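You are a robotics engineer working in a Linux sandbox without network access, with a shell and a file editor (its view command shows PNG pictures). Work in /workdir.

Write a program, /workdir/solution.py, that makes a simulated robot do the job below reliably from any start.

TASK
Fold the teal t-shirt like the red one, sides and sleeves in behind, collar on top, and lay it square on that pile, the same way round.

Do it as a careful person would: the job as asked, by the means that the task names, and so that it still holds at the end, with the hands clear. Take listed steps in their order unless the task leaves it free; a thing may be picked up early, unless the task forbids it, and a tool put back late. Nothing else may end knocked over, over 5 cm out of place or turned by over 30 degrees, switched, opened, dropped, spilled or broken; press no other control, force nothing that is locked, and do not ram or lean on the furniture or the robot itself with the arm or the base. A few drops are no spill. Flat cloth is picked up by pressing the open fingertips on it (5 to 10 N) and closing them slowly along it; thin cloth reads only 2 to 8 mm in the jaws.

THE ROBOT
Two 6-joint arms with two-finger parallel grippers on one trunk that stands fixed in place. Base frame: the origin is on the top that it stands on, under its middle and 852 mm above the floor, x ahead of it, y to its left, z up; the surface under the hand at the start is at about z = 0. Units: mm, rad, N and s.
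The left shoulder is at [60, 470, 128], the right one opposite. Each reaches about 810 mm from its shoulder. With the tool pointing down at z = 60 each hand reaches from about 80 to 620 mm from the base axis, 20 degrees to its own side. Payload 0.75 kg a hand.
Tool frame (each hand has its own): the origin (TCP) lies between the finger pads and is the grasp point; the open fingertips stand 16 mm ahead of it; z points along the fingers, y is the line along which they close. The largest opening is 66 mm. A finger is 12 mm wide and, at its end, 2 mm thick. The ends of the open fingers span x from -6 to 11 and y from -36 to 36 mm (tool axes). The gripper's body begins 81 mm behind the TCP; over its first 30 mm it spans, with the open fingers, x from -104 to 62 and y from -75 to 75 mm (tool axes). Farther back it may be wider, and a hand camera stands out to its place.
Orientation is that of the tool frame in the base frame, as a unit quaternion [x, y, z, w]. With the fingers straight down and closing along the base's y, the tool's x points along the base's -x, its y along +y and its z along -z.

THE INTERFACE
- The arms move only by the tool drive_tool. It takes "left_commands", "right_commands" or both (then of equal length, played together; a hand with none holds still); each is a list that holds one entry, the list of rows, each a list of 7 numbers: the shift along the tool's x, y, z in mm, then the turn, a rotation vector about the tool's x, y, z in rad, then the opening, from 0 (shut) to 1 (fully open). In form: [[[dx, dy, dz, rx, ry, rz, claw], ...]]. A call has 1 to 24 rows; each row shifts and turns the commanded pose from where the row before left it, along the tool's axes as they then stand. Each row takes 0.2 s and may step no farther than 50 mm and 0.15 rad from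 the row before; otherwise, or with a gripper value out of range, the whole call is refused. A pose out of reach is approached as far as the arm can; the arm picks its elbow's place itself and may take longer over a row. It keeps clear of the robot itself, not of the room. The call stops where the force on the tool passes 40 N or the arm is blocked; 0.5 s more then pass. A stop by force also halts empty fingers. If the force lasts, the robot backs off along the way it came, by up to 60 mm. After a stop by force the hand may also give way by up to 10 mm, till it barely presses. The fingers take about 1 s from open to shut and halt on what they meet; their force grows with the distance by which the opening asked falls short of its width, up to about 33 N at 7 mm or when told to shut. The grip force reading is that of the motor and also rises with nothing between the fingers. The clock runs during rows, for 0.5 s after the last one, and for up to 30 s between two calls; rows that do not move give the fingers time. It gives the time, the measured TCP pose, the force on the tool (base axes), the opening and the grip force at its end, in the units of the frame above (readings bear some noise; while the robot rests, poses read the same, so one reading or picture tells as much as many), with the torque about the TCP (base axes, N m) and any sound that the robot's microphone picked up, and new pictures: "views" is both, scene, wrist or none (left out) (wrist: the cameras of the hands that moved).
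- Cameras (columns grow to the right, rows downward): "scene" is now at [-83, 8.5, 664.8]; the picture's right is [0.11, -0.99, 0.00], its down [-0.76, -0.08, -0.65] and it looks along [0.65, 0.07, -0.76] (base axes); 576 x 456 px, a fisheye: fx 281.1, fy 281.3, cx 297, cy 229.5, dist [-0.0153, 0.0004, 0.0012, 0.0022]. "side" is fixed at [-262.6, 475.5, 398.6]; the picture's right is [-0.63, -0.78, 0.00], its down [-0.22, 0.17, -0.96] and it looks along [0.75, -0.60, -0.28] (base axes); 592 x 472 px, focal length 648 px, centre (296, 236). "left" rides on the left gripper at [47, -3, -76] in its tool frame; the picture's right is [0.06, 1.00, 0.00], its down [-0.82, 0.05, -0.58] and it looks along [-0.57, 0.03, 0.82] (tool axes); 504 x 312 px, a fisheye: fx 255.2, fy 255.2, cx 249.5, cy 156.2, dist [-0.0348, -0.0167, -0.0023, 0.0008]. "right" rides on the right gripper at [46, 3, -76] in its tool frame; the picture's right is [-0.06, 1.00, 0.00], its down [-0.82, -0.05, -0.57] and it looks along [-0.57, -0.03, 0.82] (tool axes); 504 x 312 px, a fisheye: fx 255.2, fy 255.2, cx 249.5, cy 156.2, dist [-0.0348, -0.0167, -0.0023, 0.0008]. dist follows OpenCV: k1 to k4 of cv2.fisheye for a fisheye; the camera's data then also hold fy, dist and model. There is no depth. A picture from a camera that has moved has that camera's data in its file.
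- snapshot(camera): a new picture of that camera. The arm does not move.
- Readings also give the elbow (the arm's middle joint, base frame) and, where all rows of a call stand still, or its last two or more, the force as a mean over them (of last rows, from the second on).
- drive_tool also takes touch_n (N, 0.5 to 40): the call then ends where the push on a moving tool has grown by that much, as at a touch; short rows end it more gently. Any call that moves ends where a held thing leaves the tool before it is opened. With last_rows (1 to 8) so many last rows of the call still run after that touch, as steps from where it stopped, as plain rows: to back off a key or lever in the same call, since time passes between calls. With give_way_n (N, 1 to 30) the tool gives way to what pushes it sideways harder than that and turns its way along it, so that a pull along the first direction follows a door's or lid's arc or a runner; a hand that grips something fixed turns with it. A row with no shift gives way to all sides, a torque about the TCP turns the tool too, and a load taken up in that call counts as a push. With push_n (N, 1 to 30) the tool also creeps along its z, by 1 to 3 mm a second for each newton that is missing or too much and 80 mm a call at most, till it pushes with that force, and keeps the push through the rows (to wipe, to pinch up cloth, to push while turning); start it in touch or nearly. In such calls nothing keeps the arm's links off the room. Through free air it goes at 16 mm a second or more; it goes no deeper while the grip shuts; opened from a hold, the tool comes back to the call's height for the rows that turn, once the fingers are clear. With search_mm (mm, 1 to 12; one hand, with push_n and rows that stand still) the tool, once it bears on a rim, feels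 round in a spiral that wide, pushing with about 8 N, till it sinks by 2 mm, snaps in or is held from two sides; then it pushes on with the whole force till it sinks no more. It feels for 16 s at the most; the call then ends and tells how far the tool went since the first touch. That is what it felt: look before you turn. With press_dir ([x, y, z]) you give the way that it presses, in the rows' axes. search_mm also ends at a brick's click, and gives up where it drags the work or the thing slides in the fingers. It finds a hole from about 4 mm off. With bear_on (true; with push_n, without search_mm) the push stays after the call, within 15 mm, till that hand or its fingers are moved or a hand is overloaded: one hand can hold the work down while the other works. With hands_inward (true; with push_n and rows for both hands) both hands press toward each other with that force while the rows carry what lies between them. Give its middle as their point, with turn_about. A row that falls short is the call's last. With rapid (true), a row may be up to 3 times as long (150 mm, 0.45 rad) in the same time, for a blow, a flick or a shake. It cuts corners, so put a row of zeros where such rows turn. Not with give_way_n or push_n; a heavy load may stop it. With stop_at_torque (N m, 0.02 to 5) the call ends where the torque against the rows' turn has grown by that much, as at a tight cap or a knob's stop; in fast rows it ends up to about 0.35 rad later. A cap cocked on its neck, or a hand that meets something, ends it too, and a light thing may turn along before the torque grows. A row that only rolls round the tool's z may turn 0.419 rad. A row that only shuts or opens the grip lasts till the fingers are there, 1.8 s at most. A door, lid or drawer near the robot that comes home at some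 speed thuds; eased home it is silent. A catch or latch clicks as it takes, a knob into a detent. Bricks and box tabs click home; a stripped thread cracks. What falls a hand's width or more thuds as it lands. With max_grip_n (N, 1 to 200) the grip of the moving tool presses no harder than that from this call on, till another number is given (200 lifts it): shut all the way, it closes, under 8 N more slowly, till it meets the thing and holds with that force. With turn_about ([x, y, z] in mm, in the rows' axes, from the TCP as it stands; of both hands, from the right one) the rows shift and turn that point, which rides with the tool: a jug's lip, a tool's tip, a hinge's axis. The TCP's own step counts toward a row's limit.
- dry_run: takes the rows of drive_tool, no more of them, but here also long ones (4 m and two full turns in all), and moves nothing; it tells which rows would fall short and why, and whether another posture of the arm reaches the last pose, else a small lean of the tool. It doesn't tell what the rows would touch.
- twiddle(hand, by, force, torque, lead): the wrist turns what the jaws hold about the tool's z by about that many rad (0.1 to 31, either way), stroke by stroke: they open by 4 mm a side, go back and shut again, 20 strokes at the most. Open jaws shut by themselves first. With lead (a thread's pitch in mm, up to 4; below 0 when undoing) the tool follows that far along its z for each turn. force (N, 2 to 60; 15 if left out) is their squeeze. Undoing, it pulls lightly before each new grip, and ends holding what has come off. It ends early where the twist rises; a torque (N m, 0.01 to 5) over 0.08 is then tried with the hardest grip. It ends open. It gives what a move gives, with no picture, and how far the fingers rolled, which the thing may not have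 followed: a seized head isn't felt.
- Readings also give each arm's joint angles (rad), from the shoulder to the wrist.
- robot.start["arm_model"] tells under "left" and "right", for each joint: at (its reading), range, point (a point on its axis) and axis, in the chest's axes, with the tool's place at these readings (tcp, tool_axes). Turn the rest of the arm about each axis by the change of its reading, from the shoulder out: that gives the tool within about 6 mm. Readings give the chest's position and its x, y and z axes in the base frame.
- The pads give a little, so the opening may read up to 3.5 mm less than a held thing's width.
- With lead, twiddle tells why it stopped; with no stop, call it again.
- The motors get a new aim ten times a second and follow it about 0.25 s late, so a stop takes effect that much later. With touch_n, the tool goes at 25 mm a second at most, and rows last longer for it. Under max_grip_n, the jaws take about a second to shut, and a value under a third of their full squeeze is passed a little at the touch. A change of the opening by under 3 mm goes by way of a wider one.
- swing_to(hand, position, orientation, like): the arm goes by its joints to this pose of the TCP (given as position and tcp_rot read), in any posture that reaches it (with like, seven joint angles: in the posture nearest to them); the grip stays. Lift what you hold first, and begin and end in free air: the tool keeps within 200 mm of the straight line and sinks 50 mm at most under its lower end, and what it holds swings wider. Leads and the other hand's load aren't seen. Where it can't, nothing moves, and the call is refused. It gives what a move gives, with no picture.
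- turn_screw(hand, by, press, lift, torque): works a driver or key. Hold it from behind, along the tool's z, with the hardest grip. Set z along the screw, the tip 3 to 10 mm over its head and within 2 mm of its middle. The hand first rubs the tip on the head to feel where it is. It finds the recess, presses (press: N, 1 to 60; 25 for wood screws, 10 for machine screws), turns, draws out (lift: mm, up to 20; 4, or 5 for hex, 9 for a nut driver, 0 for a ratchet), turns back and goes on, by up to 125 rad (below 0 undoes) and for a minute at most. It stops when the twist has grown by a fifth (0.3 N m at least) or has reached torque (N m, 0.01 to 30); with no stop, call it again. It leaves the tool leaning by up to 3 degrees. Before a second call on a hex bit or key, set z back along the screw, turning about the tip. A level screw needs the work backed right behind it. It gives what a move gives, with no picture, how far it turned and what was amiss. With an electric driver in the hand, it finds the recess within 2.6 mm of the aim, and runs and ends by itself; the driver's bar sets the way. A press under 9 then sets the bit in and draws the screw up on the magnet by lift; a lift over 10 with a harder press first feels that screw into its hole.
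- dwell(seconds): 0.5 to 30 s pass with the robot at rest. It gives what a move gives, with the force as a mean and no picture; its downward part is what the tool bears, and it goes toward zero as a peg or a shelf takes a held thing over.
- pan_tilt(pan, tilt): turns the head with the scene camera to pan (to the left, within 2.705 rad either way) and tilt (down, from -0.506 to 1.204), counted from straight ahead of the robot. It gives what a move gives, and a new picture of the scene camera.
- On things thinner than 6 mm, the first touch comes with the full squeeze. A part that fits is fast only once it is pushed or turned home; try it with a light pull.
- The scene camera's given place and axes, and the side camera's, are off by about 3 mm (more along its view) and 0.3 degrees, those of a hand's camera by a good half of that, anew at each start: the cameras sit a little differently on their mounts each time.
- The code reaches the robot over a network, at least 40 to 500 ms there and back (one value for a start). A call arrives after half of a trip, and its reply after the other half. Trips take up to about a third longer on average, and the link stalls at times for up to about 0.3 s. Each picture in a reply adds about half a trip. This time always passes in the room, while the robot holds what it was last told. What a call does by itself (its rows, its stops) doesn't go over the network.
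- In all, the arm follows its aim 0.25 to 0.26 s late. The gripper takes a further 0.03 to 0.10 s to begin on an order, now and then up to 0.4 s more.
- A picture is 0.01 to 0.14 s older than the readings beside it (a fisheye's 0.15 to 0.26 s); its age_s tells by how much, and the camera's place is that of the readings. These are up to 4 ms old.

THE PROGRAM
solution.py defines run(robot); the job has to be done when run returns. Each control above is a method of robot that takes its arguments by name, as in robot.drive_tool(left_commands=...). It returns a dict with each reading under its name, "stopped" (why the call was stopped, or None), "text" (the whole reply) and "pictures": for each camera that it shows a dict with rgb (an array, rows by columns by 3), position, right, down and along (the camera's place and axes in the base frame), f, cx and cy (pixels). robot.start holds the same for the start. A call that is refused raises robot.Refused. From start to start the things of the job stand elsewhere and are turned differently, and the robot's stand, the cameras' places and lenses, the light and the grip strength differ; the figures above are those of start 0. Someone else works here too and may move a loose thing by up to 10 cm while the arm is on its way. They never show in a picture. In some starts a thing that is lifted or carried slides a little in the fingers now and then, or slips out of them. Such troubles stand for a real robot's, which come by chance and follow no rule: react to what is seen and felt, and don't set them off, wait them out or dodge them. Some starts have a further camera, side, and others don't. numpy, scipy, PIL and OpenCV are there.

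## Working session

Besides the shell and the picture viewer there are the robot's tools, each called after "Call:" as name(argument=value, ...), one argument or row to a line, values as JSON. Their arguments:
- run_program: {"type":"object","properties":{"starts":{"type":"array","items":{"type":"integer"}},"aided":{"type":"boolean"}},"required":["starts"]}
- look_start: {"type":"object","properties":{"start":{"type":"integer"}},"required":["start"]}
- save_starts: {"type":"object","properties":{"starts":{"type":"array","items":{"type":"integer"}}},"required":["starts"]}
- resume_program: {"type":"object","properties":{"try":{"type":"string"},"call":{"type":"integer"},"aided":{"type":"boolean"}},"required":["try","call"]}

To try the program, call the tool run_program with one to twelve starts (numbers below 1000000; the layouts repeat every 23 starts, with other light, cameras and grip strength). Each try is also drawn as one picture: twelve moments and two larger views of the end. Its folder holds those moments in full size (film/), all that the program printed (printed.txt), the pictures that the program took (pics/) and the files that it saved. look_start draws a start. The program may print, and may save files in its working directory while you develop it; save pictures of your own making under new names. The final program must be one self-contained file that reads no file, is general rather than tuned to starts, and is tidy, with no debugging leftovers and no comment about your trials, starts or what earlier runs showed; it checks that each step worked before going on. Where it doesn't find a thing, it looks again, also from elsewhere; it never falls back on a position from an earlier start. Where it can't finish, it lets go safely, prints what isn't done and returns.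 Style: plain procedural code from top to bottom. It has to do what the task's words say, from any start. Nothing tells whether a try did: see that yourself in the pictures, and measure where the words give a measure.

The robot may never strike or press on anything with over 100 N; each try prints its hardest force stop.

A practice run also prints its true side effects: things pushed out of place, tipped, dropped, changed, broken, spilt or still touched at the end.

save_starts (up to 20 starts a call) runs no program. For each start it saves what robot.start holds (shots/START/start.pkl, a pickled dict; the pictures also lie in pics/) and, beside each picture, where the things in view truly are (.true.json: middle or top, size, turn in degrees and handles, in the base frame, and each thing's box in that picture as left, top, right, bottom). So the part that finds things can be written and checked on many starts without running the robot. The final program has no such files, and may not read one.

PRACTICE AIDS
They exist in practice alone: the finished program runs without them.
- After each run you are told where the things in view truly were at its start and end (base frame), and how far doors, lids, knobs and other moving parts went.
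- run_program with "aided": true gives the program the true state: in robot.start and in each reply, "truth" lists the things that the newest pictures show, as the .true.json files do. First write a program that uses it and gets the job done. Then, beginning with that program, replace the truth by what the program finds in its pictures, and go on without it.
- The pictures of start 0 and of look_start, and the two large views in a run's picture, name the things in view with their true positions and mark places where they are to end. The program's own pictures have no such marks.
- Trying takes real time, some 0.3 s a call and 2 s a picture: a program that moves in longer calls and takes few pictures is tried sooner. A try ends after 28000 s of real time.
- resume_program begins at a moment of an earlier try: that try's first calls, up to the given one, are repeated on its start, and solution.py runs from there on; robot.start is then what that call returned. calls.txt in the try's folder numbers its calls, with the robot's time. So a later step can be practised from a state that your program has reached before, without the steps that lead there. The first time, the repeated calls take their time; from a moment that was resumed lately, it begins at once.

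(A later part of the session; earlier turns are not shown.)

```bash
cd /workdir && ls && ls runs | tail -30 && cat core.py
```

```text
an1.py
an2.py
cal.py
cal2.py
core.py
dev.py
e1.py
e2.py
e3.py
e4.py
e5.py
fake.py
kin.py
lib0.py
m1.png
m2.png
mont.py
o.png
pics
runs
shots
solution.py
stages.py
start0
tp.py
var
vis.py
003_start0
004_start0
004_start19
004_start5
005_start1
005_start16
006_start0
006_start18
006_start7
006_start9
007_start17
007_start2
007_start25
007_start26
007_start3
007_start30
007_start40
007_start48
007_start49
007_start53
007_start63
007_start7
import cv2
import numpy as np
from scipy.optimize import least_squares
from scipy.spatial import cKDTree
from scipy.spatial.transform import Rotation

HANDS = ("left", "right")
SIDE = {"left": 1, "right": -1}
JOINTS = [0, 1, 3, 4, 5, 6]
JOINT_STIFFNESS = np.array([43, 265, 227, 30, 37, 10]) * 1000.0
WRIST_TO_TIP = 216.0
WRIST_REACH = 594.0
TIP = np.array([2.0, 0.0, 16.0])
UP = np.array([0.0, 0.0, 1.0])
FULL_OPEN = 66.0
MAP_CORNER = np.array([-100.0, -650.0])
MAP_SIZE = (800, 1250)
arms = {}
seen = {}


class Trouble(Exception):
    """A step has not worked."""


# ---------------------------------------------------------------- geometry

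def unit(vector):
    return np.asarray(vector, float) / max(np.linalg.norm(vector), 1e-9)


def left_of(direction):
    return np.array([-direction[1], direction[0]])


def heading(direction):
    return float(np.arctan2(direction[1], direction[0]))


def toward(angle):
    return np.array([np.cos(angle), np.sin(angle)])


def wrap(angle, period=2 * np.pi):
    return (angle + period / 2) % period - period / 2


def turn_matrix(rotation_vector):
    return cv2.Rodrigues(np.array(rotation_vector, float))[0]


def pose(place, height, yaw, opening, lean=(0.0, 0.0), press=0.0):
    """Fingertip x, y, z, yaw, lean of the fingers toward x and y, opening (mm), downward push (N)."""
    return np.array([place[0], place[1], height, yaw, lean[0], lean[1], opening, press], float)


def tool_frame(hand_pose):
    axes = (turn_matrix([hand_pose[5], -hand_pose[4], 0]) @ turn_matrix(UP * hand_pose[3])
            @ np.diag([-1.0, 1.0, -1.0]))
    return hand_pose[:3] - axes @ TIP, axes


# ---------------------------------------------------------------- arms

def forward(hand, angles):
    """TCP place, tool axes and Jacobian for six joint angles."""
    model = arms[hand]["model"]
    turn, shift, axes, points = np.eye(3), arms[hand]["chest"], [], []
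    for angle, joint in zip(angles, JOINTS):
        axis, point = unit(model["axis"][joint]), np.array(model["point"][joint])
        axes.append(turn @ axis)
        points.append(turn @ point + shift)
        step = turn_matrix(axis * (angle - model["at"][joint]))
        shift = shift + turn @ (point - step @ point)
        turn = turn @ step
    place = turn @ model["tcp"] + shift
    jacobian = np.vstack([np.cross(axes, place - np.array(points)).T, np.transpose(axes)])
    return place, turn @ arms[hand]["tool_axes"], jacobian


def inverse(hand, place, axes, angles):
    for _ in range(30):
        now_place, now_axes, jacobian = forward(hand, angles)
        error = np.r_[place - now_place, Rotation.from_matrix(axes @ now_axes.T).as_rotvec()]
        if np.abs(error[:3]).max() < 0.05 and np.abs(error[3:]).max() < 5e-4:
            return angles
        step = np.linalg.lstsq(jacobian, error, rcond=None)[0]
        angles = angles + step * min(1.0, 0.3 / np.abs(step).max())
    raise Trouble(f"the {hand} hand cannot reach {place.round()}")


def set_up(robot):
    start = robot.start
    for hand in HANDS:
        model, chest = start["arm_model"][hand], np.array(start["chest position"])
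        place = np.array(start[hand + "_position"])
        axes = Rotation.from_quat(start[hand + "_tcp_rot"]).as_matrix()
        tip = place + axes @ TIP
        arms[hand] = {
            "model": model, "chest": chest, "shoulder": chest + model["point"][1],
            "tool_axes": Rotation.from_matrix(np.transpose(model["tool_axes"])).as_matrix(),
            "offsets": np.zeros(9), "angles": np.array(model["at"])[JOINTS],
            "aim": (place, axes), "reply": start,
            "pose": pose(tip, tip[2], heading(-axes[:, 0]), start[hand + "_width"])}


def true_frame(hand, reply, offsets=None):
    offsets = arms[hand]["offsets"] if offsets is None else offsets
    place, axes, _ = forward(hand, np.array(reply[hand + "_joint angles"])[JOINTS] + offsets[:6])
    return place + offsets[6:], axes


def fingertips(hand):
    place, axes = true_frame(hand, arms[hand]["reply"])
    return place + axes @ TIP


def width(hand):
    return arms[hand]["reply"][hand + "_width"]


def rows_for(hand, poses):
    """drive_tool rows through the poses, and the arm's state after them."""
    arm = arms[hand]
    angles, (last_place, last_axes), rows = arm["angles"], arm["aim"], []
    for hand_pose in poses:
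        place, axes = tool_frame(hand_pose)
        angles = inverse(hand, place - arm["offsets"][6:], axes, angles)
        preload = -hand_pose[7] * forward(hand, angles)[2][2] / JOINT_STIFFNESS
        place, axes, _ = forward(hand, angles + preload - arm["offsets"][:6])
        turn = Rotation.from_matrix(last_axes.T @ axes).as_rotvec()
        claw = np.clip(hand_pose[6] / FULL_OPEN, 0, 1)
        rows.append(np.r_[last_axes.T @ (place - last_place), turn, claw].tolist())
        last_place, last_axes = place, axes
    return rows, {"angles": angles, "aim": (last_place, last_axes), "pose": poses[-1]}


def move(robot, paths, step=40.0, turn=0.12, grip=20.0, rest=0, views="none"):
    """Takes one hand or both through their lists of poses, in step with each other."""
    tracks = {hand: [arms[hand]["pose"]] for hand in paths}
    for goals in zip(*paths.values()):
        goals = [in_reach(hand, goal) for hand, goal in zip(paths, goals)]
        gaps = [goal - tracks[hand][-1] for hand, goal in zip(paths, goals)]
        count = int(np.ceil(max(max(np.linalg.norm(gap[:3]) / step, np.linalg.norm(gap[3:6]) / turn,
                                    abs(gap[6]) / grip, 1) for gap in gaps)))
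        for hand, goal in zip(paths, goals):
            tracks[hand] += list(np.linspace(tracks[hand][-1], goal, count + 1)[1:])
    tracks = {hand: track[1:] + track[-1:] * rest for hand, track in tracks.items()}
    length = max(map(len, tracks.values()))
    for first in range(0, length, 24):
        plans = {hand: rows_for(hand, track[first:first + 24]) for hand, track in tracks.items()}
        reply = robot.drive_tool(views=views if first + 24 >= length else "none",
                                 **{hand + "_commands": [plan[0]] for hand, plan in plans.items()})
        for hand in HANDS:
            arms[hand].update(plans[hand][1] if hand in plans else {}, reply=reply)
        dev_log(reply, paths)  # DEV
        if reply["stopped"]:
            raise Trouble(f"a move was stopped: {reply['stopped']}")
    return reply


def in_reach(hand, hand_pose, way=None):
    """The pose, leant along way (else away from the shoulder) just enough for the arm to get there."""
    shoulder, new = arms[hand]["shoulder"] + arms[hand]["offsets"][6:], hand_pose.copy()
    way = unit(new[:2] - shoulder[:2]) if way is None else way
    for _ in range(100):
        if np.linalg.norm(new[:3] - WRIST_TO_TIP * tool_frame(new)[1][:, 2] - shoulder) <= WRIST_REACH:
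            return new
        new[4:6] += 0.01 * way
    raise Trouble(f"the {hand} hand cannot reach {hand_pose[:3].round()}")


def changed(hand, shift=(0.0, 0.0), height=None, opening=None, press=0.0):
    """The hand's present pose with a few things changed."""
    new = arms[hand]["pose"].copy()
    new[:2] += shift
    new[2] = new[2] if height is None else height
    new[6] = new[6] if opening is None else opening
    new[7] = press
    return new


# ---------------------------------------------------------------- seeing

def distortion(camera, angle):
    return 1 + sum(k * angle ** (2 * n + 2) for n, k in enumerate(camera["dist"]))


def project(camera, points):
    offset = points - camera["position"]
    x, y, z = (offset @ camera[axis] for axis in ("right", "down", "along"))
    radius = np.hypot(x, y) + 1e-9
    angle = np.arctan2(radius, z)
    scale = angle * distortion(camera, angle) / radius
    return camera["cx"] + camera["f"] * x * scale, camera["cy"] + camera["fy"] * y * scale


def rays(camera, pixels):
    x = (pixels[:, 0] - camera["cx"]) / camera["f"]
    y = (pixels[:, 1] - camera["cy"]) / camera["fy"]
    angle = radius = np.hypot(x, y) + 1e-9
    for _ in range(10):
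        angle = radius / distortion(camera, angle)
    local = np.c_[x * np.sin(angle) / radius, y * np.sin(angle) / radius, np.cos(angle)]
    return local @ np.array([camera["right"], camera["down"], camera["along"]])


def on_plane(origin, directions, height):
    return origin[:2] + directions[:, :2] * (height - origin[2]) / np.minimum(directions[:, 2:], -0.05)


def balanced(camera):
    """Red, green and blue of a picture, each relative to the bright table top."""
    image = cv2.GaussianBlur(camera["rgb"].astype(np.float32), (0, 0), 0.8)
    red, green = image[..., 0], image[..., 1]
    plain = image[(red > 0.85 * green) & (red < 1.5 * green) & (green > 60)]
    if len(plain) < 200:
        return cv2.split(image / 180)
    return cv2.split(image / np.median(plain[plain[:, 1] >= np.median(plain[:, 1])], axis=0))


def teal_mask(camera):
    red, green, blue = balanced(camera)
    mask = ((green - red) / (green + red + 0.1) > 0.11) & (blue < 1.6 * green)
    return cv2.morphologyEx(mask.astype(np.uint8), cv2.MORPH_OPEN, np.ones((3, 3)))


def top_view(camera, mask, height):
    """A picture's mask laid on a level plane: one cell per mm, rows along x, columns along y."""
    x, y = np.mgrid[0:MAP_SIZE[0]:5, 0:MAP_SIZE[1]:5] + 2.0
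    grid = np.dstack([x + MAP_CORNER[0], y + MAP_CORNER[1], np.full_like(x, height)])
    columns, rows = (cv2.resize(part.astype(np.float32), MAP_SIZE[::-1]) for part in project(camera, grid))
    return (cv2.remap(mask * 255, columns, rows, cv2.INTER_LINEAR) > 127).astype(np.uint8)


def outline_of(view, least_area=8000):
    contours, _ = cv2.findContours(view, cv2.RETR_EXTERNAL, cv2.CHAIN_APPROX_NONE)
    largest = max(contours, key=cv2.contourArea, default=None)
    if largest is None or cv2.contourArea(largest) < least_area:
        return None
    return largest[:, 0, ::-1] + MAP_CORNER


def edge_pixels(camera):
    """Pixels where the teal cloth borders on the table."""
    mask = cv2.morphologyEx(teal_mask(camera), cv2.MORPH_OPEN, np.ones((5, 5)))
    table = ((balanced(camera)[0] > 0.42) & (mask == 0)).astype(np.uint8)
    border = cv2.morphologyEx(mask, cv2.MORPH_GRADIENT, np.ones((3, 3)))
    return np.argwhere(border & cv2.dilate(table, np.ones((5, 5))))[:, ::-1]


def hand_camera(hand, reply, offsets=None):
    """A hand's picture with its camera put where the calibrated arm has it."""
    camera = dict(reply["pictures"][hand])
    place, axes = true_frame(hand, reply, offsets)
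    turn = axes @ Rotation.from_quat(reply[hand + "_tcp_rot"]).as_matrix().T
    camera["position"] = place + turn @ (camera["position"] - np.array(reply[hand + "_position"]))
    for axis in ("right", "down", "along"):
        camera[axis] = turn @ camera[axis]
    return camera


def outline_misses(offsets, hand, sights, tree):
    misses = []
    for reply, pixels in sights:
        camera = hand_camera(hand, reply, offsets)
        directions = rays(camera, pixels)
        weight = np.minimum(1, 300 * directions[:, 2] ** 2 / reply["pictures"][hand]["position"][2])
        miss = tree.query(on_plane(camera["position"], directions, 3.0))[0] * weight
        misses.append(np.sqrt(np.log1p((miss / 3) ** 2)))
    return np.r_[np.concatenate(misses), np.degrees(offsets[:6]) * [1, 1, 1, 0.3, 0.3, 0.3], offsets[6:] * 0.2]


def fit_offsets(hand, replies, outline):
    sights = [(reply, edge_pixels(reply["pictures"][hand])[::9]) for reply in replies]
    fit = least_squares(outline_misses, np.zeros(9), x_scale=[0.01] * 6 + [4.0] * 3, max_nfev=40,
                        args=(hand, sights, cKDTree(outline)))
    return fit.x, float(np.median(fit.fun))


def crossing(outline, origin, direction, band=4.0):
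    """How far along direction from origin the outline is last crossed."""
    offset = outline - origin
    near = np.abs(offset @ left_of(direction)) < band
    if not near.any():
        raise Trouble("the shirt is not where it was laid")
    along = offset[near] @ direction
    return float(np.mean(along[along > along.max() - 2 * band]))


def inside_points(outline, spacing=4):
    view = np.zeros(MAP_SIZE, np.uint8)
    cv2.fillPoly(view, [np.round(outline - MAP_CORNER)[:, ::-1].astype(np.int32)], 1)
    return np.argwhere(view[::spacing, ::spacing]) * spacing + MAP_CORNER


def flat_shirt(outline):
    """Middle of the hem, direction to the collar and measures of the spread-out shirt."""
    middle, tree = inside_points(outline).mean(axis=0), cKDTree(outline)
    offset = outline[::6] - middle
    angles = np.radians(np.arange(-90, 90, 0.5))
    misses = [tree.query(middle + 2 * np.outer(offset @ toward(a), toward(a)) - offset)[0].mean() for a in angles]
    up = toward(angles[np.argmin(misses)])
    if offset[np.argmax(np.abs(offset @ left_of(up)))] @ up < 0:
        up = -up
    across = left_of(up)
    hem = middle - up * crossing(outline, middle, -up, 30)
    along, aside = (outline - hem) @ up, (outline - hem) @ across
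    waist = hem + up * along.max() / 4
    return {"hem": hem, "up": up, "length": along.max(), "span": np.ptp(aside), "lopsided": min(misses),
            "width": crossing(outline, waist, across, 20) + crossing(outline, waist, -across, 20),
            "cuff": (along[aside.argmax()] + along[aside.argmin()]) / 2}


def park_pose(hand):
    return pose([300, 400 * SIDE[hand]], 230, -0.8 * SIDE[hand], 40)


def look(robot, height=4.0):
    reply = move(robot, {hand: [changed(hand, height=max(110, arms[hand]["pose"][2])), park_pose(hand)] for hand in HANDS},
                 views="scene")
    camera = seen["scene"] = reply["pictures"]["scene"]
    return outline_of(top_view(camera, teal_mask(camera), height))


def calibrate(robot):
    outline = look(robot)
    middle = outline.mean(axis=0)
    x, y = np.clip(middle[0], 280, 380), np.clip(middle[1], 0, 80)
    tours = {"left": [((x, y + 230), 220, -1.57), ((x + 70, y + 200), 120, -0.3), ((x - 110, y + 170), 130, -2.3),
                      ((x + 10, 30), 170, -0.6), ((230, -40), 150, -2.0)],
             "right": [((230, 50), 150, 2.0), ((x + 10, -10), 170, 0.9), ((x - 90, y - 190), 140, 2.2),
                       ((x + 60, y - 330), 160, 1.3), ((x, y - 380), 240, 1.57)]}
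    replies = []
    for stops in zip(*tours.values()):
        replies.append(move(robot, {hand: [pose(*stop, FULL_OPEN)] for hand, stop in zip(tours, stops)},
                            rest=4, views="wrist"))
    for hand in HANDS:
        arms[hand]["offsets"], miss = fit_offsets(hand, replies, outline)
        dev_print(hand, np.degrees(arms[hand]["offsets"][:6]).round(1), arms[hand]["offsets"][6:].round(1), miss)  # DEV


def red_mask(camera):
    red, green, _ = balanced(camera)
    return ((red - green) / (red + green + 0.15) > 0.19).astype(np.uint8)


def side_lines(outline, middle, up, reach):
    """Direction, centre line and width given by the two long sides within reach of the middle."""
    for _ in range(2):
        across, stations = left_of(up), np.linspace(-reach, reach, 11)
        left = np.array([crossing(outline, middle + up * s, across) for s in stations])
        right = np.array([crossing(outline, middle + up * s, -across) for s in stations])
        slope, shift = np.polyfit(stations, (left - right) / 2, 1)
        middle, up = middle + across * shift, unit(up + across * slope)
    return middle, up, left + right


def find_pile(camera, height=33.0):
    view = cv2.morphologyEx(top_view(camera, red_mask(camera), height), cv2.MORPH_OPEN, np.ones((5, 5)))
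    for contour in sorted(cv2.findContours(view, cv2.RETR_EXTERNAL, cv2.CHAIN_APPROX_NONE)[0],
                          key=cv2.contourArea, reverse=True):
        hull = cv2.convexHull(contour)
        corners = cv2.boxPoints(cv2.minAreaRect(hull))[:, ::-1] + MAP_CORNER
        sides = np.linalg.norm(corners[1:3] - corners[:2], axis=1)
        if sides.min() < 140 or sides.max() > 260 or cv2.contourArea(contour) < 0.55 * sides.prod():
            continue
        outline = outline_of(cv2.fillPoly(np.zeros_like(view), [hull], 1))
        gaps = cKDTree(outline).query(corners)[0]
        end = int(np.argmax(gaps + np.roll(gaps, 1)))
        middle = corners.mean(axis=0)
        middle, up, widths = side_lines(outline, middle, unit(corners[end] + corners[end - 1] - 2 * middle), 50)
        along = (outline - middle) @ up
        near, far = -crossing(outline, middle, -up, 30), along.max()
        return {"middle": middle + up * (near + far) / 2, "up": up, "width": widths.mean(), "length": far - near,
                "gaps":np.roll(gaps,1-end), "outline": outline}
    return None
```

```bash
cd /workdir && cat dev.py && cat e5.py && cat stages.py && cat mont.py
```

```text
import pickle, inspect
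DEVLOG=[]
def dev_log(reply,paths):
    tag='/'.join(f.function for f in inspect.stack(0)[2:4][::-1])
    s=f"{reply['clock']:.0f} {tag}"
    rec={'tag':tag,'clock':reply['clock']}
    for h in paths:
        a=arms[h]
        s+=f" | {h[0]} {a['pose'][:3].round().astype(int)} e{(fingertips(h)-a['pose'][:3]).round().astype(int)} F{np.round(reply[h+'_contact_force']).astype(int)} w{reply[h+'_width']}"
        rec[h]=(a['angles']-a['offsets'][:6],np.array(reply[h+'_joint angles'])[JOINTS],a['pose'])
    DEVLOG.append(rec)
    open('log.txt','a').write(s+' '+str(reply['stopped'] or '')+('  SHORT '+reply['text'][-300:] if 'short' in reply['text'] else '')+'\n')
    pickle.dump(DEVLOG,open('devlog.pkl','wb'))
def dev_snap(robot,*names):
    for n in names:
        try: robot.snapshot(camera=n)
        except Exception as e: pass
def dev_save(name,**kw):
    a={h:{k:(v if k!='reply' else {x:y for x,y in v.items() if x!='pictures'}) for k,v in arms[h].items()} for h in HANDS}
    pickle.dump((a,seen,kw),open(name+'.pkl','wb'))
    open('log.txt','a').write(f"SAVED {name} at {arms['left']['reply']['clock']}\n")
def dev_load(path):
    a,s,kw=pickle.load(open(path,'rb'));arms.update(a);seen.update(s);return kw
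def dev_print(*a):
    open('log.txt','a').write(' '.join(map(str,a))+'\n')
def dev_truth():
    for t in arms['left']['reply'].get('truth',[]):
        if 'teal' in t['name']: dev_print('TRUTH',{k:t[k] for k in ('own_corners','neck','top_z','lies_open')})
np.set_printoptions(precision=2,suppress=True,legacy='1.25')
def dev_variant():
    import os
    for k in range(1000):
        try:
            os.mkdir(f'/workdir/var/{k}');return k
        except FileExistsError: pass
def pinch(robot, grips, top=5.0):
    """grips: hand -> (pose at table, shift while closing)"""
    def at(p,z,press=0):
        q=p.copy();q[2]=z;q[7]=press;return q
    move(robot,{h:[at(p,90)] for h,(p,_) in grips.items()})
    move(robot,{h:[at(p,top+18)] for h,(p,_) in grips.items()},step=25)
    move(robot,{h:[at(p,-2,6)] for h,(p,_) in grips.items()},step=8,rest=1)
    move(robot,{h:[changed(h,sh,fingertips(h)[2]-6,0,7)] for h,(p,sh) in grips.items()},grip=6,rest=1)

def side_fold(robot,sh,hand,half,kind):
    other='left' if hand=='right' else 'right'
    up=sh['up'];out=left_of(up)*SIDE[hand];a=heading(up);o=sh['outline']
    ph=sh['hem']+up*22;pc=sh['hem']+up*(sh['cuff']-18)
    eh,ec=crossing(o,ph,out),crossing(o,pc,out)
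    d,g=22,12
    grips={hand:(pose(pc+out*(ec+(g-d)/2),0,a,d+g),-out*((d+g)/2-2))}
    if kind=='edge':
        grips[other]=(pose(ph+out*(eh+(g-d)/2),0,a,d+g),-out*((d+g)/2-2));th=eh-d
    else:
        grips[other]=(in_reach(other,pose(ph+out*(eh-10),0,a+SIDE[hand]*np.pi/2,26),out),up*10);th=eh-10
    pinch(robot,grips)
    R={hand:ec-d-half-8,other:th-half}
    paths={h:[] for h in grips}
    for t in np.linspace(0,1,11)[1:]:
        for h in grips:
            r=R[h]-2
            q=changed(h,-out*r*(1-np.cos(np.pi*t)),height=5+(0.8*r)*np.sin(np.pi*t)+8*(1-t)+t*(12 if h==hand else 6))
            if h==other and kind=='para': q[4:6]=q[4:6]*(1-t)+t*out*0.75
            if h==other and kind=='edge': q[4:6]=t*out*0.6
            paths[h].append(q)
    move(robot,paths,step=22)
    z={h:arms[h]['pose'][2] for h in grips}
    lift={h:(8 if h==other and kind=='edge' else 0) for h in grips}
    move(robot,{h:[changed(h,-out*8,z[h]+lift[h],24),changed(h,-out*35,z[h]+18+lift[h],24),changed(h,-out*40,80,24)] for h in grips},step=15,grip=6)

def strip(o,up):
    mid=inside_points(o).mean(0)
    mid,up,w=side_lines(o,mid,up,130)
    hem=mid-up*crossing(o,mid,-up,25)
    return {'hem':hem,'up':up,'widths':w,'length':((o-hem)@up).max(),'neck':crossing(o,hem,up,10)}

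def half_fold(robot,o,st):
    up=st['up'];v=left_of(up);a=heading(up);d,g=24,12
    grips={};travel={}
    for h in HANDS:
        out=v*SIDE[h];p=st['hem']+up*30
        p=p+out*(crossing(o,p,out)-22);e=p-up*crossing(o,p,-up)
        grips[h]=(pose(e+up*(d-g)/2,0,a-SIDE[h]*np.pi/2,d+g,-out*0.6),up*((d+g)/2-2))
        travel[h]=st['neck']-8-(e-st['hem'])@up-2*d
    pinch(robot,grips,12)
    paths={h:[] for h in grips}
    for t in np.linspace(0,1,13)[1:]:
        for h in grips:
            r=travel[h]/2
            paths[h].append(changed(h,up*r*(1-np.cos(np.pi*t)),height=13+0.75*r*np.sin(np.pi*t)+t*12))
    move(robot,paths,step=28,views='wrist')
    move(robot,{h:[changed(h,up*8,25,24),changed(h,up*35,43,24),changed(h,up*35,90,24)] for h in grips},step=15,grip=6)


def spot(lie,s,t):
    return lie['hem']+lie['up']*s+left_of(lie['up'])*t

def reach(hand,p):
    return np.linalg.norm(p-(arms[hand]['shoulder']+arms[hand]['offsets'][6:])[:2])

def pile_gap(pile,pts):
    d=pts-pile['middle']
    return np.maximum(abs(d@pile['up'])-pile['length']/2,abs(d@left_of(pile['up']))-pile['width']/2).min()

def lie_cost(lie,sh,hand,pile,local):
    other='left' if hand=='right' else 'right';sg=SIDE[hand]
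    pts=lie['hem']+local@np.array([lie['up'],left_of(lie['up'])])
    c=[reach(other,spot(lie,22,sg*(sh['width']/2-5)))-580,reach(hand,spot(lie,sh['cuff']-18,sg*(sh['span']/2-20)))-570,
       120-spot(lie,22,sg*sh['width']/2)[0],115-lie['hem'][0],pts[:,0].max()-(595 if hand=='right' else 545),35-pile_gap(pile,pts),
       (abs(heading(lie['up']))-(0.35 if hand=='right' else 0.15))*200]
    return np.maximum(c,0).sum(),np.maximum(np.array(c)+10,0).sum()

def bring(robot,sh,hand,pile):
    local=(sh['outline'][::15]-sh['hem'])@np.array([sh['up'],left_of(sh['up'])]).T
    now=lie_cost(sh,sh,hand,pile,local)[0]
    if now<8: return False
    lies=[{'hem':np.array([x,y],float),'up':toward(a)} for x in range(120,200,10) for y in range(-50,200,10) for a in np.arange(-.3,.31,.05)]
    goal=min(lies,key=lambda l:lie_cost(l,sh,hand,pile,local)[1]+0.03*sum(np.linalg.norm(spot(l,s,0)-spot(sh,s,0)) for s in (0,400)))
    dev_print('bring',now,goal,lie_cost(goal,sh,hand,pile,local))
    at={'left':(295,165),'right':(295,-165)} if hand=='right' else {'left':(55,-65),'right':(305,-65)}
    def P(lie,h,z,f=0): return in_reach(h,pose(spot(lie,*at[h]),z,heading(lie['up'])-SIDE[h]*np.pi/2,45,press=f),-SIDE[h]*left_of(lie['up']))
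    move(robot,{h:[P(sh,h,90),P(sh,h,30)] for h in HANDS})
    move(robot,{h:[P(sh,h,0,3)] for h in HANDS},step=9,rest=1)
    z={h:fingertips(h)[2]-5 for h in HANDS}
    move(robot,{h:[P(goal,h,z[h],3)] for h in HANDS},step=12,rest=1)
    move(robot,{h:[P(goal,h,60)] for h in HANDS},step=20)
    return True

def half_shirt(sh,o):
    up=sh['up']
    for _ in range(2):
        v=left_of(up);m=inside_points(o).mean(0);b=m-up*crossing(o,m,-up,20)
        S=np.linspace(35,180,9);e=[crossing(o,b+up*s,v) for s in S];k,c=np.polyfit(S,e,1)
        up=unit(up+v*k);p=b+v*c+up*60-left_of(up)*sh['width']/2
    return dict(sh,up=up,hem=p-up*crossing(o,p+left_of(up)*70,-up,20),outline=o)

def carry(robot,o,up,pile,gd,flip,H,d,tilt=0):
    mid=inside_points(o).mean(0)
    mid,up,w=side_lines(o,mid,up,55)
    n=crossing(o,mid,-up,15);L=((o-mid)@up).max()+n;mid=mid+up*(L/2-n)
    dev_print('packet',w,L)
    gd=unit(gd);g0=up*gd[0]+left_of(up)*gd[1];u=pile['up'];g1=u*gd[0]+left_of(u)*gd[1]*(-1 if flip else 1)
    if not flip and gd[1]==0: g1=-left_of(u)
    R=crossing(o,mid,g0,5);e=mid+g0*R;g=14;h='right'
    rot=wrap(heading(-g1 if flip else g1)-heading(g0))
    if rot<-2.3: rot+=2*np.pi
    a=1.0-rot/2+wrap(heading(g0)+np.pi/2-(1.0-rot/2),np.pi);b=a+rot
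    way=left_of(g0);way=way*np.sign(way@(e-arms[h]['shoulder'][:2]))
    pinch(robot,{h:(in_reach(h,pose(e-g0*(d-g)/2,0,a,d+g)),-g0*((d+g)/2-3))},25)
    dev_snap(robot,'right')
    p0=arms[h]['pose'][:2].copy();c=pile['middle'];end=c+g1*(R-d+5);S=2*R-d
    if H>200:
        H=S+60
        move(robot,{h:[pose(p0-g0*5,90,a,0),pose(p0-g0*20,S*.8,a,0),pose(p0+[-10,-60],H+10,a,0,-g0*tilt)]},step=20,views='scene')
        dev_snap(robot,'side')
        far=c-g1*(R+15);T=g1*tilt
        move(robot,{h:[pose(far,H+10,b,0,T)]},step=25)
        dev_snap(robot,'side')
        move(robot,{h:[pose(far,H-12,b,0,T),pose(far+g1*S*.5,H-S*.25,b,0,T),pose(far+g1*S*.85,H-S*.6,b,0,T)]},step=15)
    else:
        st=c-g1*(R+40)
        move(robot,{h:[pose(p0,35,a,0),pose(st-g1*30,35,b,0),pose(st,H,b,0),pose(c-g1*R*.5,H,b,0)]},step=15,views='scene')
        dev_snap(robot,'side')
        move(robot,{h:[pose(c,H,b,0)]},step=15)
        dev_snap(robot,'side')
        move(robot,{h:[pose(end-g1*30,(H+70)/2,b,0)]},step=15)
    dev_snap(robot,'side')
    move(robot,{h:[pose(end-g1*8,70,b,0),pose(end,45,b,0)]},step=12,views='both')
    move(robot,{h:[changed(h,g1*10,47,30),changed(h,g1*35,70,30),changed(h,g1*35,120,30)]},step=15,grip=6)

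VARS=[((-1,-1),1,300,36),((-1,-1),1,300,48),((-1,1),1,300,40),((0,1),1,300,30),((0,1),1,300,48),((0,-1),0,75,30),((0,-1),0,120,30),
      ((-1,-1),0,75,36),((-1,-1),0,130,36),((-1,0),0,100,30),((-1,0),1,300,50,0.6),((-1,-1),0,300,36)]
def run(robot):
    var=VARS[dev_variant()%12];dev_print('VAR',var);print(var)
    set_up(robot)
    robot.pan_tilt(pan=0,tilt=1.05)
    calibrate(robot)
    o=look(robot);sh=flat_shirt(o);dev_print(sh);sh['outline']=o
    pile=find_pile(seen['scene'])
    if bring(robot,sh,'right',pile):
        o=look(robot);sh=flat_shirt(o);dev_print(sh);sh['outline']=o
    dev_save('s0',sh=sh)
    side_fold(robot,sh,'right',90,'edge')
    sh=half_shirt(sh,look(robot));dev_truth()
    if bring(robot,sh,'left',pile):
        sh=half_shirt(sh,look(robot));dev_truth();dev_print(sh['hem'],sh['up'])
    dev_save('s1',sh=sh)
    side_fold(robot,sh,'left',90,'edge')
    o=look(robot,7);dev_truth();dev_snap(robot,'side')
    st=strip(o,sh['up']);dev_print(st)
    dev_save('s2',sh=sh)
    half_fold(robot,o,st)
    o=look(robot,10);dev_truth();dev_snap(robot,'side')
    dev_save('s3',sh=sh)
    carry(robot,o,st['up'],find_pile(seen['scene']),*var)
    o=look(robot,50);dev_truth();dev_snap(robot,'side')
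    dev_save('s4',sh=sh)
import sys,glob,pickle,os
from vis import *
import core
from mont import mont
def crop(c,z,half,s,cen=None):
    o=core.outline_of(core.top_view(c,core.teal_mask(c),z),2000)
    m=(o.min(0)+o.max(0))/2 if cen is None else cen
    im=ortho(c,z,x=(m[0]-half,m[0]+half),y=(m[1]-half,m[1]+half),s=s)
    return np.clip(im*(190/np.percentile(im[...,1],90)),0,255).astype(np.uint8)
if __name__=='__main__':
    ims=[]
    for d in sys.argv[1:]:
        for n,z,half in (('s1',5,250),('s2',7,250),('s3',12,150),('s4',50,150)):
            if os.path.exists(f'{d}/{n}.pkl'): 
                im=crop(pickle.load(open(f'{d}/{n}.pkl','rb'))[1]['scene'],z,half,190/half)
                cv2.putText(im,d[-12:],(30,370),0,.5,(0,0,0))
            else: im=np.zeros((380,380,3),np.uint8)
            ims.append(im)
    mont(ims,'m1.png',4)
import sys,numpy as np
from PIL import Image, ImageDraw
def mont(files,out,cols=3,scale=1.0):
    ims=[Image.open(f).convert('RGB') if isinstance(f,str) else Image.fromarray(f) for f in files]
    w=max(i.width for i in ims);h=max(i.height for i in ims)
    rows=(len(ims)+cols-1)//cols
    M=Image.new('RGB',(w*cols,h*rows))
    for k,i in enumerate(ims):
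        M.paste(i,((k%cols)*w,(k//cols)*h))
        ImageDraw.Draw(M).text(((k%cols)*w+3,(k//cols)*h+3),files[k][-40:] if isinstance(files[k],str) else str(k),fill=(255,255,0))
    if scale!=1: M=M.resize((int(M.width*scale),int(M.height*scale)),Image.LANCZOS)
    M.save(out)
if __name__=='__main__':
    mont(sys.argv[4:],sys.argv[1],int(sys.argv[2]),float(sys.argv[3]))
```

```bash
cd /workdir && python3 stages.py runs/007_start{3,7,53,26} && cp m1.png m2.png && python3 stages.py runs/007_start{17,30,49,40,63}; ls runs/007_start53 runs/007_start53/pics runs/007_start53/film
```

```text
runs/007_start53:
calls.txt
devlog.pkl
film
film.png
log.txt
pics
printed.txt
s0.pkl
s1.pkl
s2.pkl
s3.pkl
s4.pkl
solution.py

runs/007_start53/film:
00_0s.png
01_4s.png
02_17s.png
03_30s.png
04_44s.png
05_57s.png
06_79s.png
07_91s.png
08_107s.png
09_121s.png
10_128s.png
11_133s.png

runs/007_start53/pics:
000_left.json
000_left.png
000_right.json
000_right.png
000_scene.json
000_scene.png
000_side.json
000_side.png
001_scene.json
001_scene.png
002_scene.json
002_scene.png
003_left.json
003_left.png
003_right.json
003_right.png
004_left.json
004_left.png
004_right.json
004_right.png
006_left.json
006_left.png
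006_right.json
006_right.png
008_left.json
008_left.png
008_right.json
008_right.png
009_left.json
009_left.png
009_right.json
009_right.png
011_scene.json
011_scene.png
020_scene.json
020_scene.png
026_scene.json
026_scene.png
035_scene.json
035_scene.png
036_side.json
036_side.png
042_left.json
042_left.png
042_right.json
042_right.png
045_scene.json
045_scene.png
046_side.json
046_side.png
052_right.json
052_right.png
055_scene.json
055_scene.png
056_side.json
056_side.png
058_side.json
058_side.png
060_side.json
060_side.png
061_right.json
061_right.png
061_scene.json
061_scene.png
063_scene.json
063_scene.png
064_side.json
064_side.png
```

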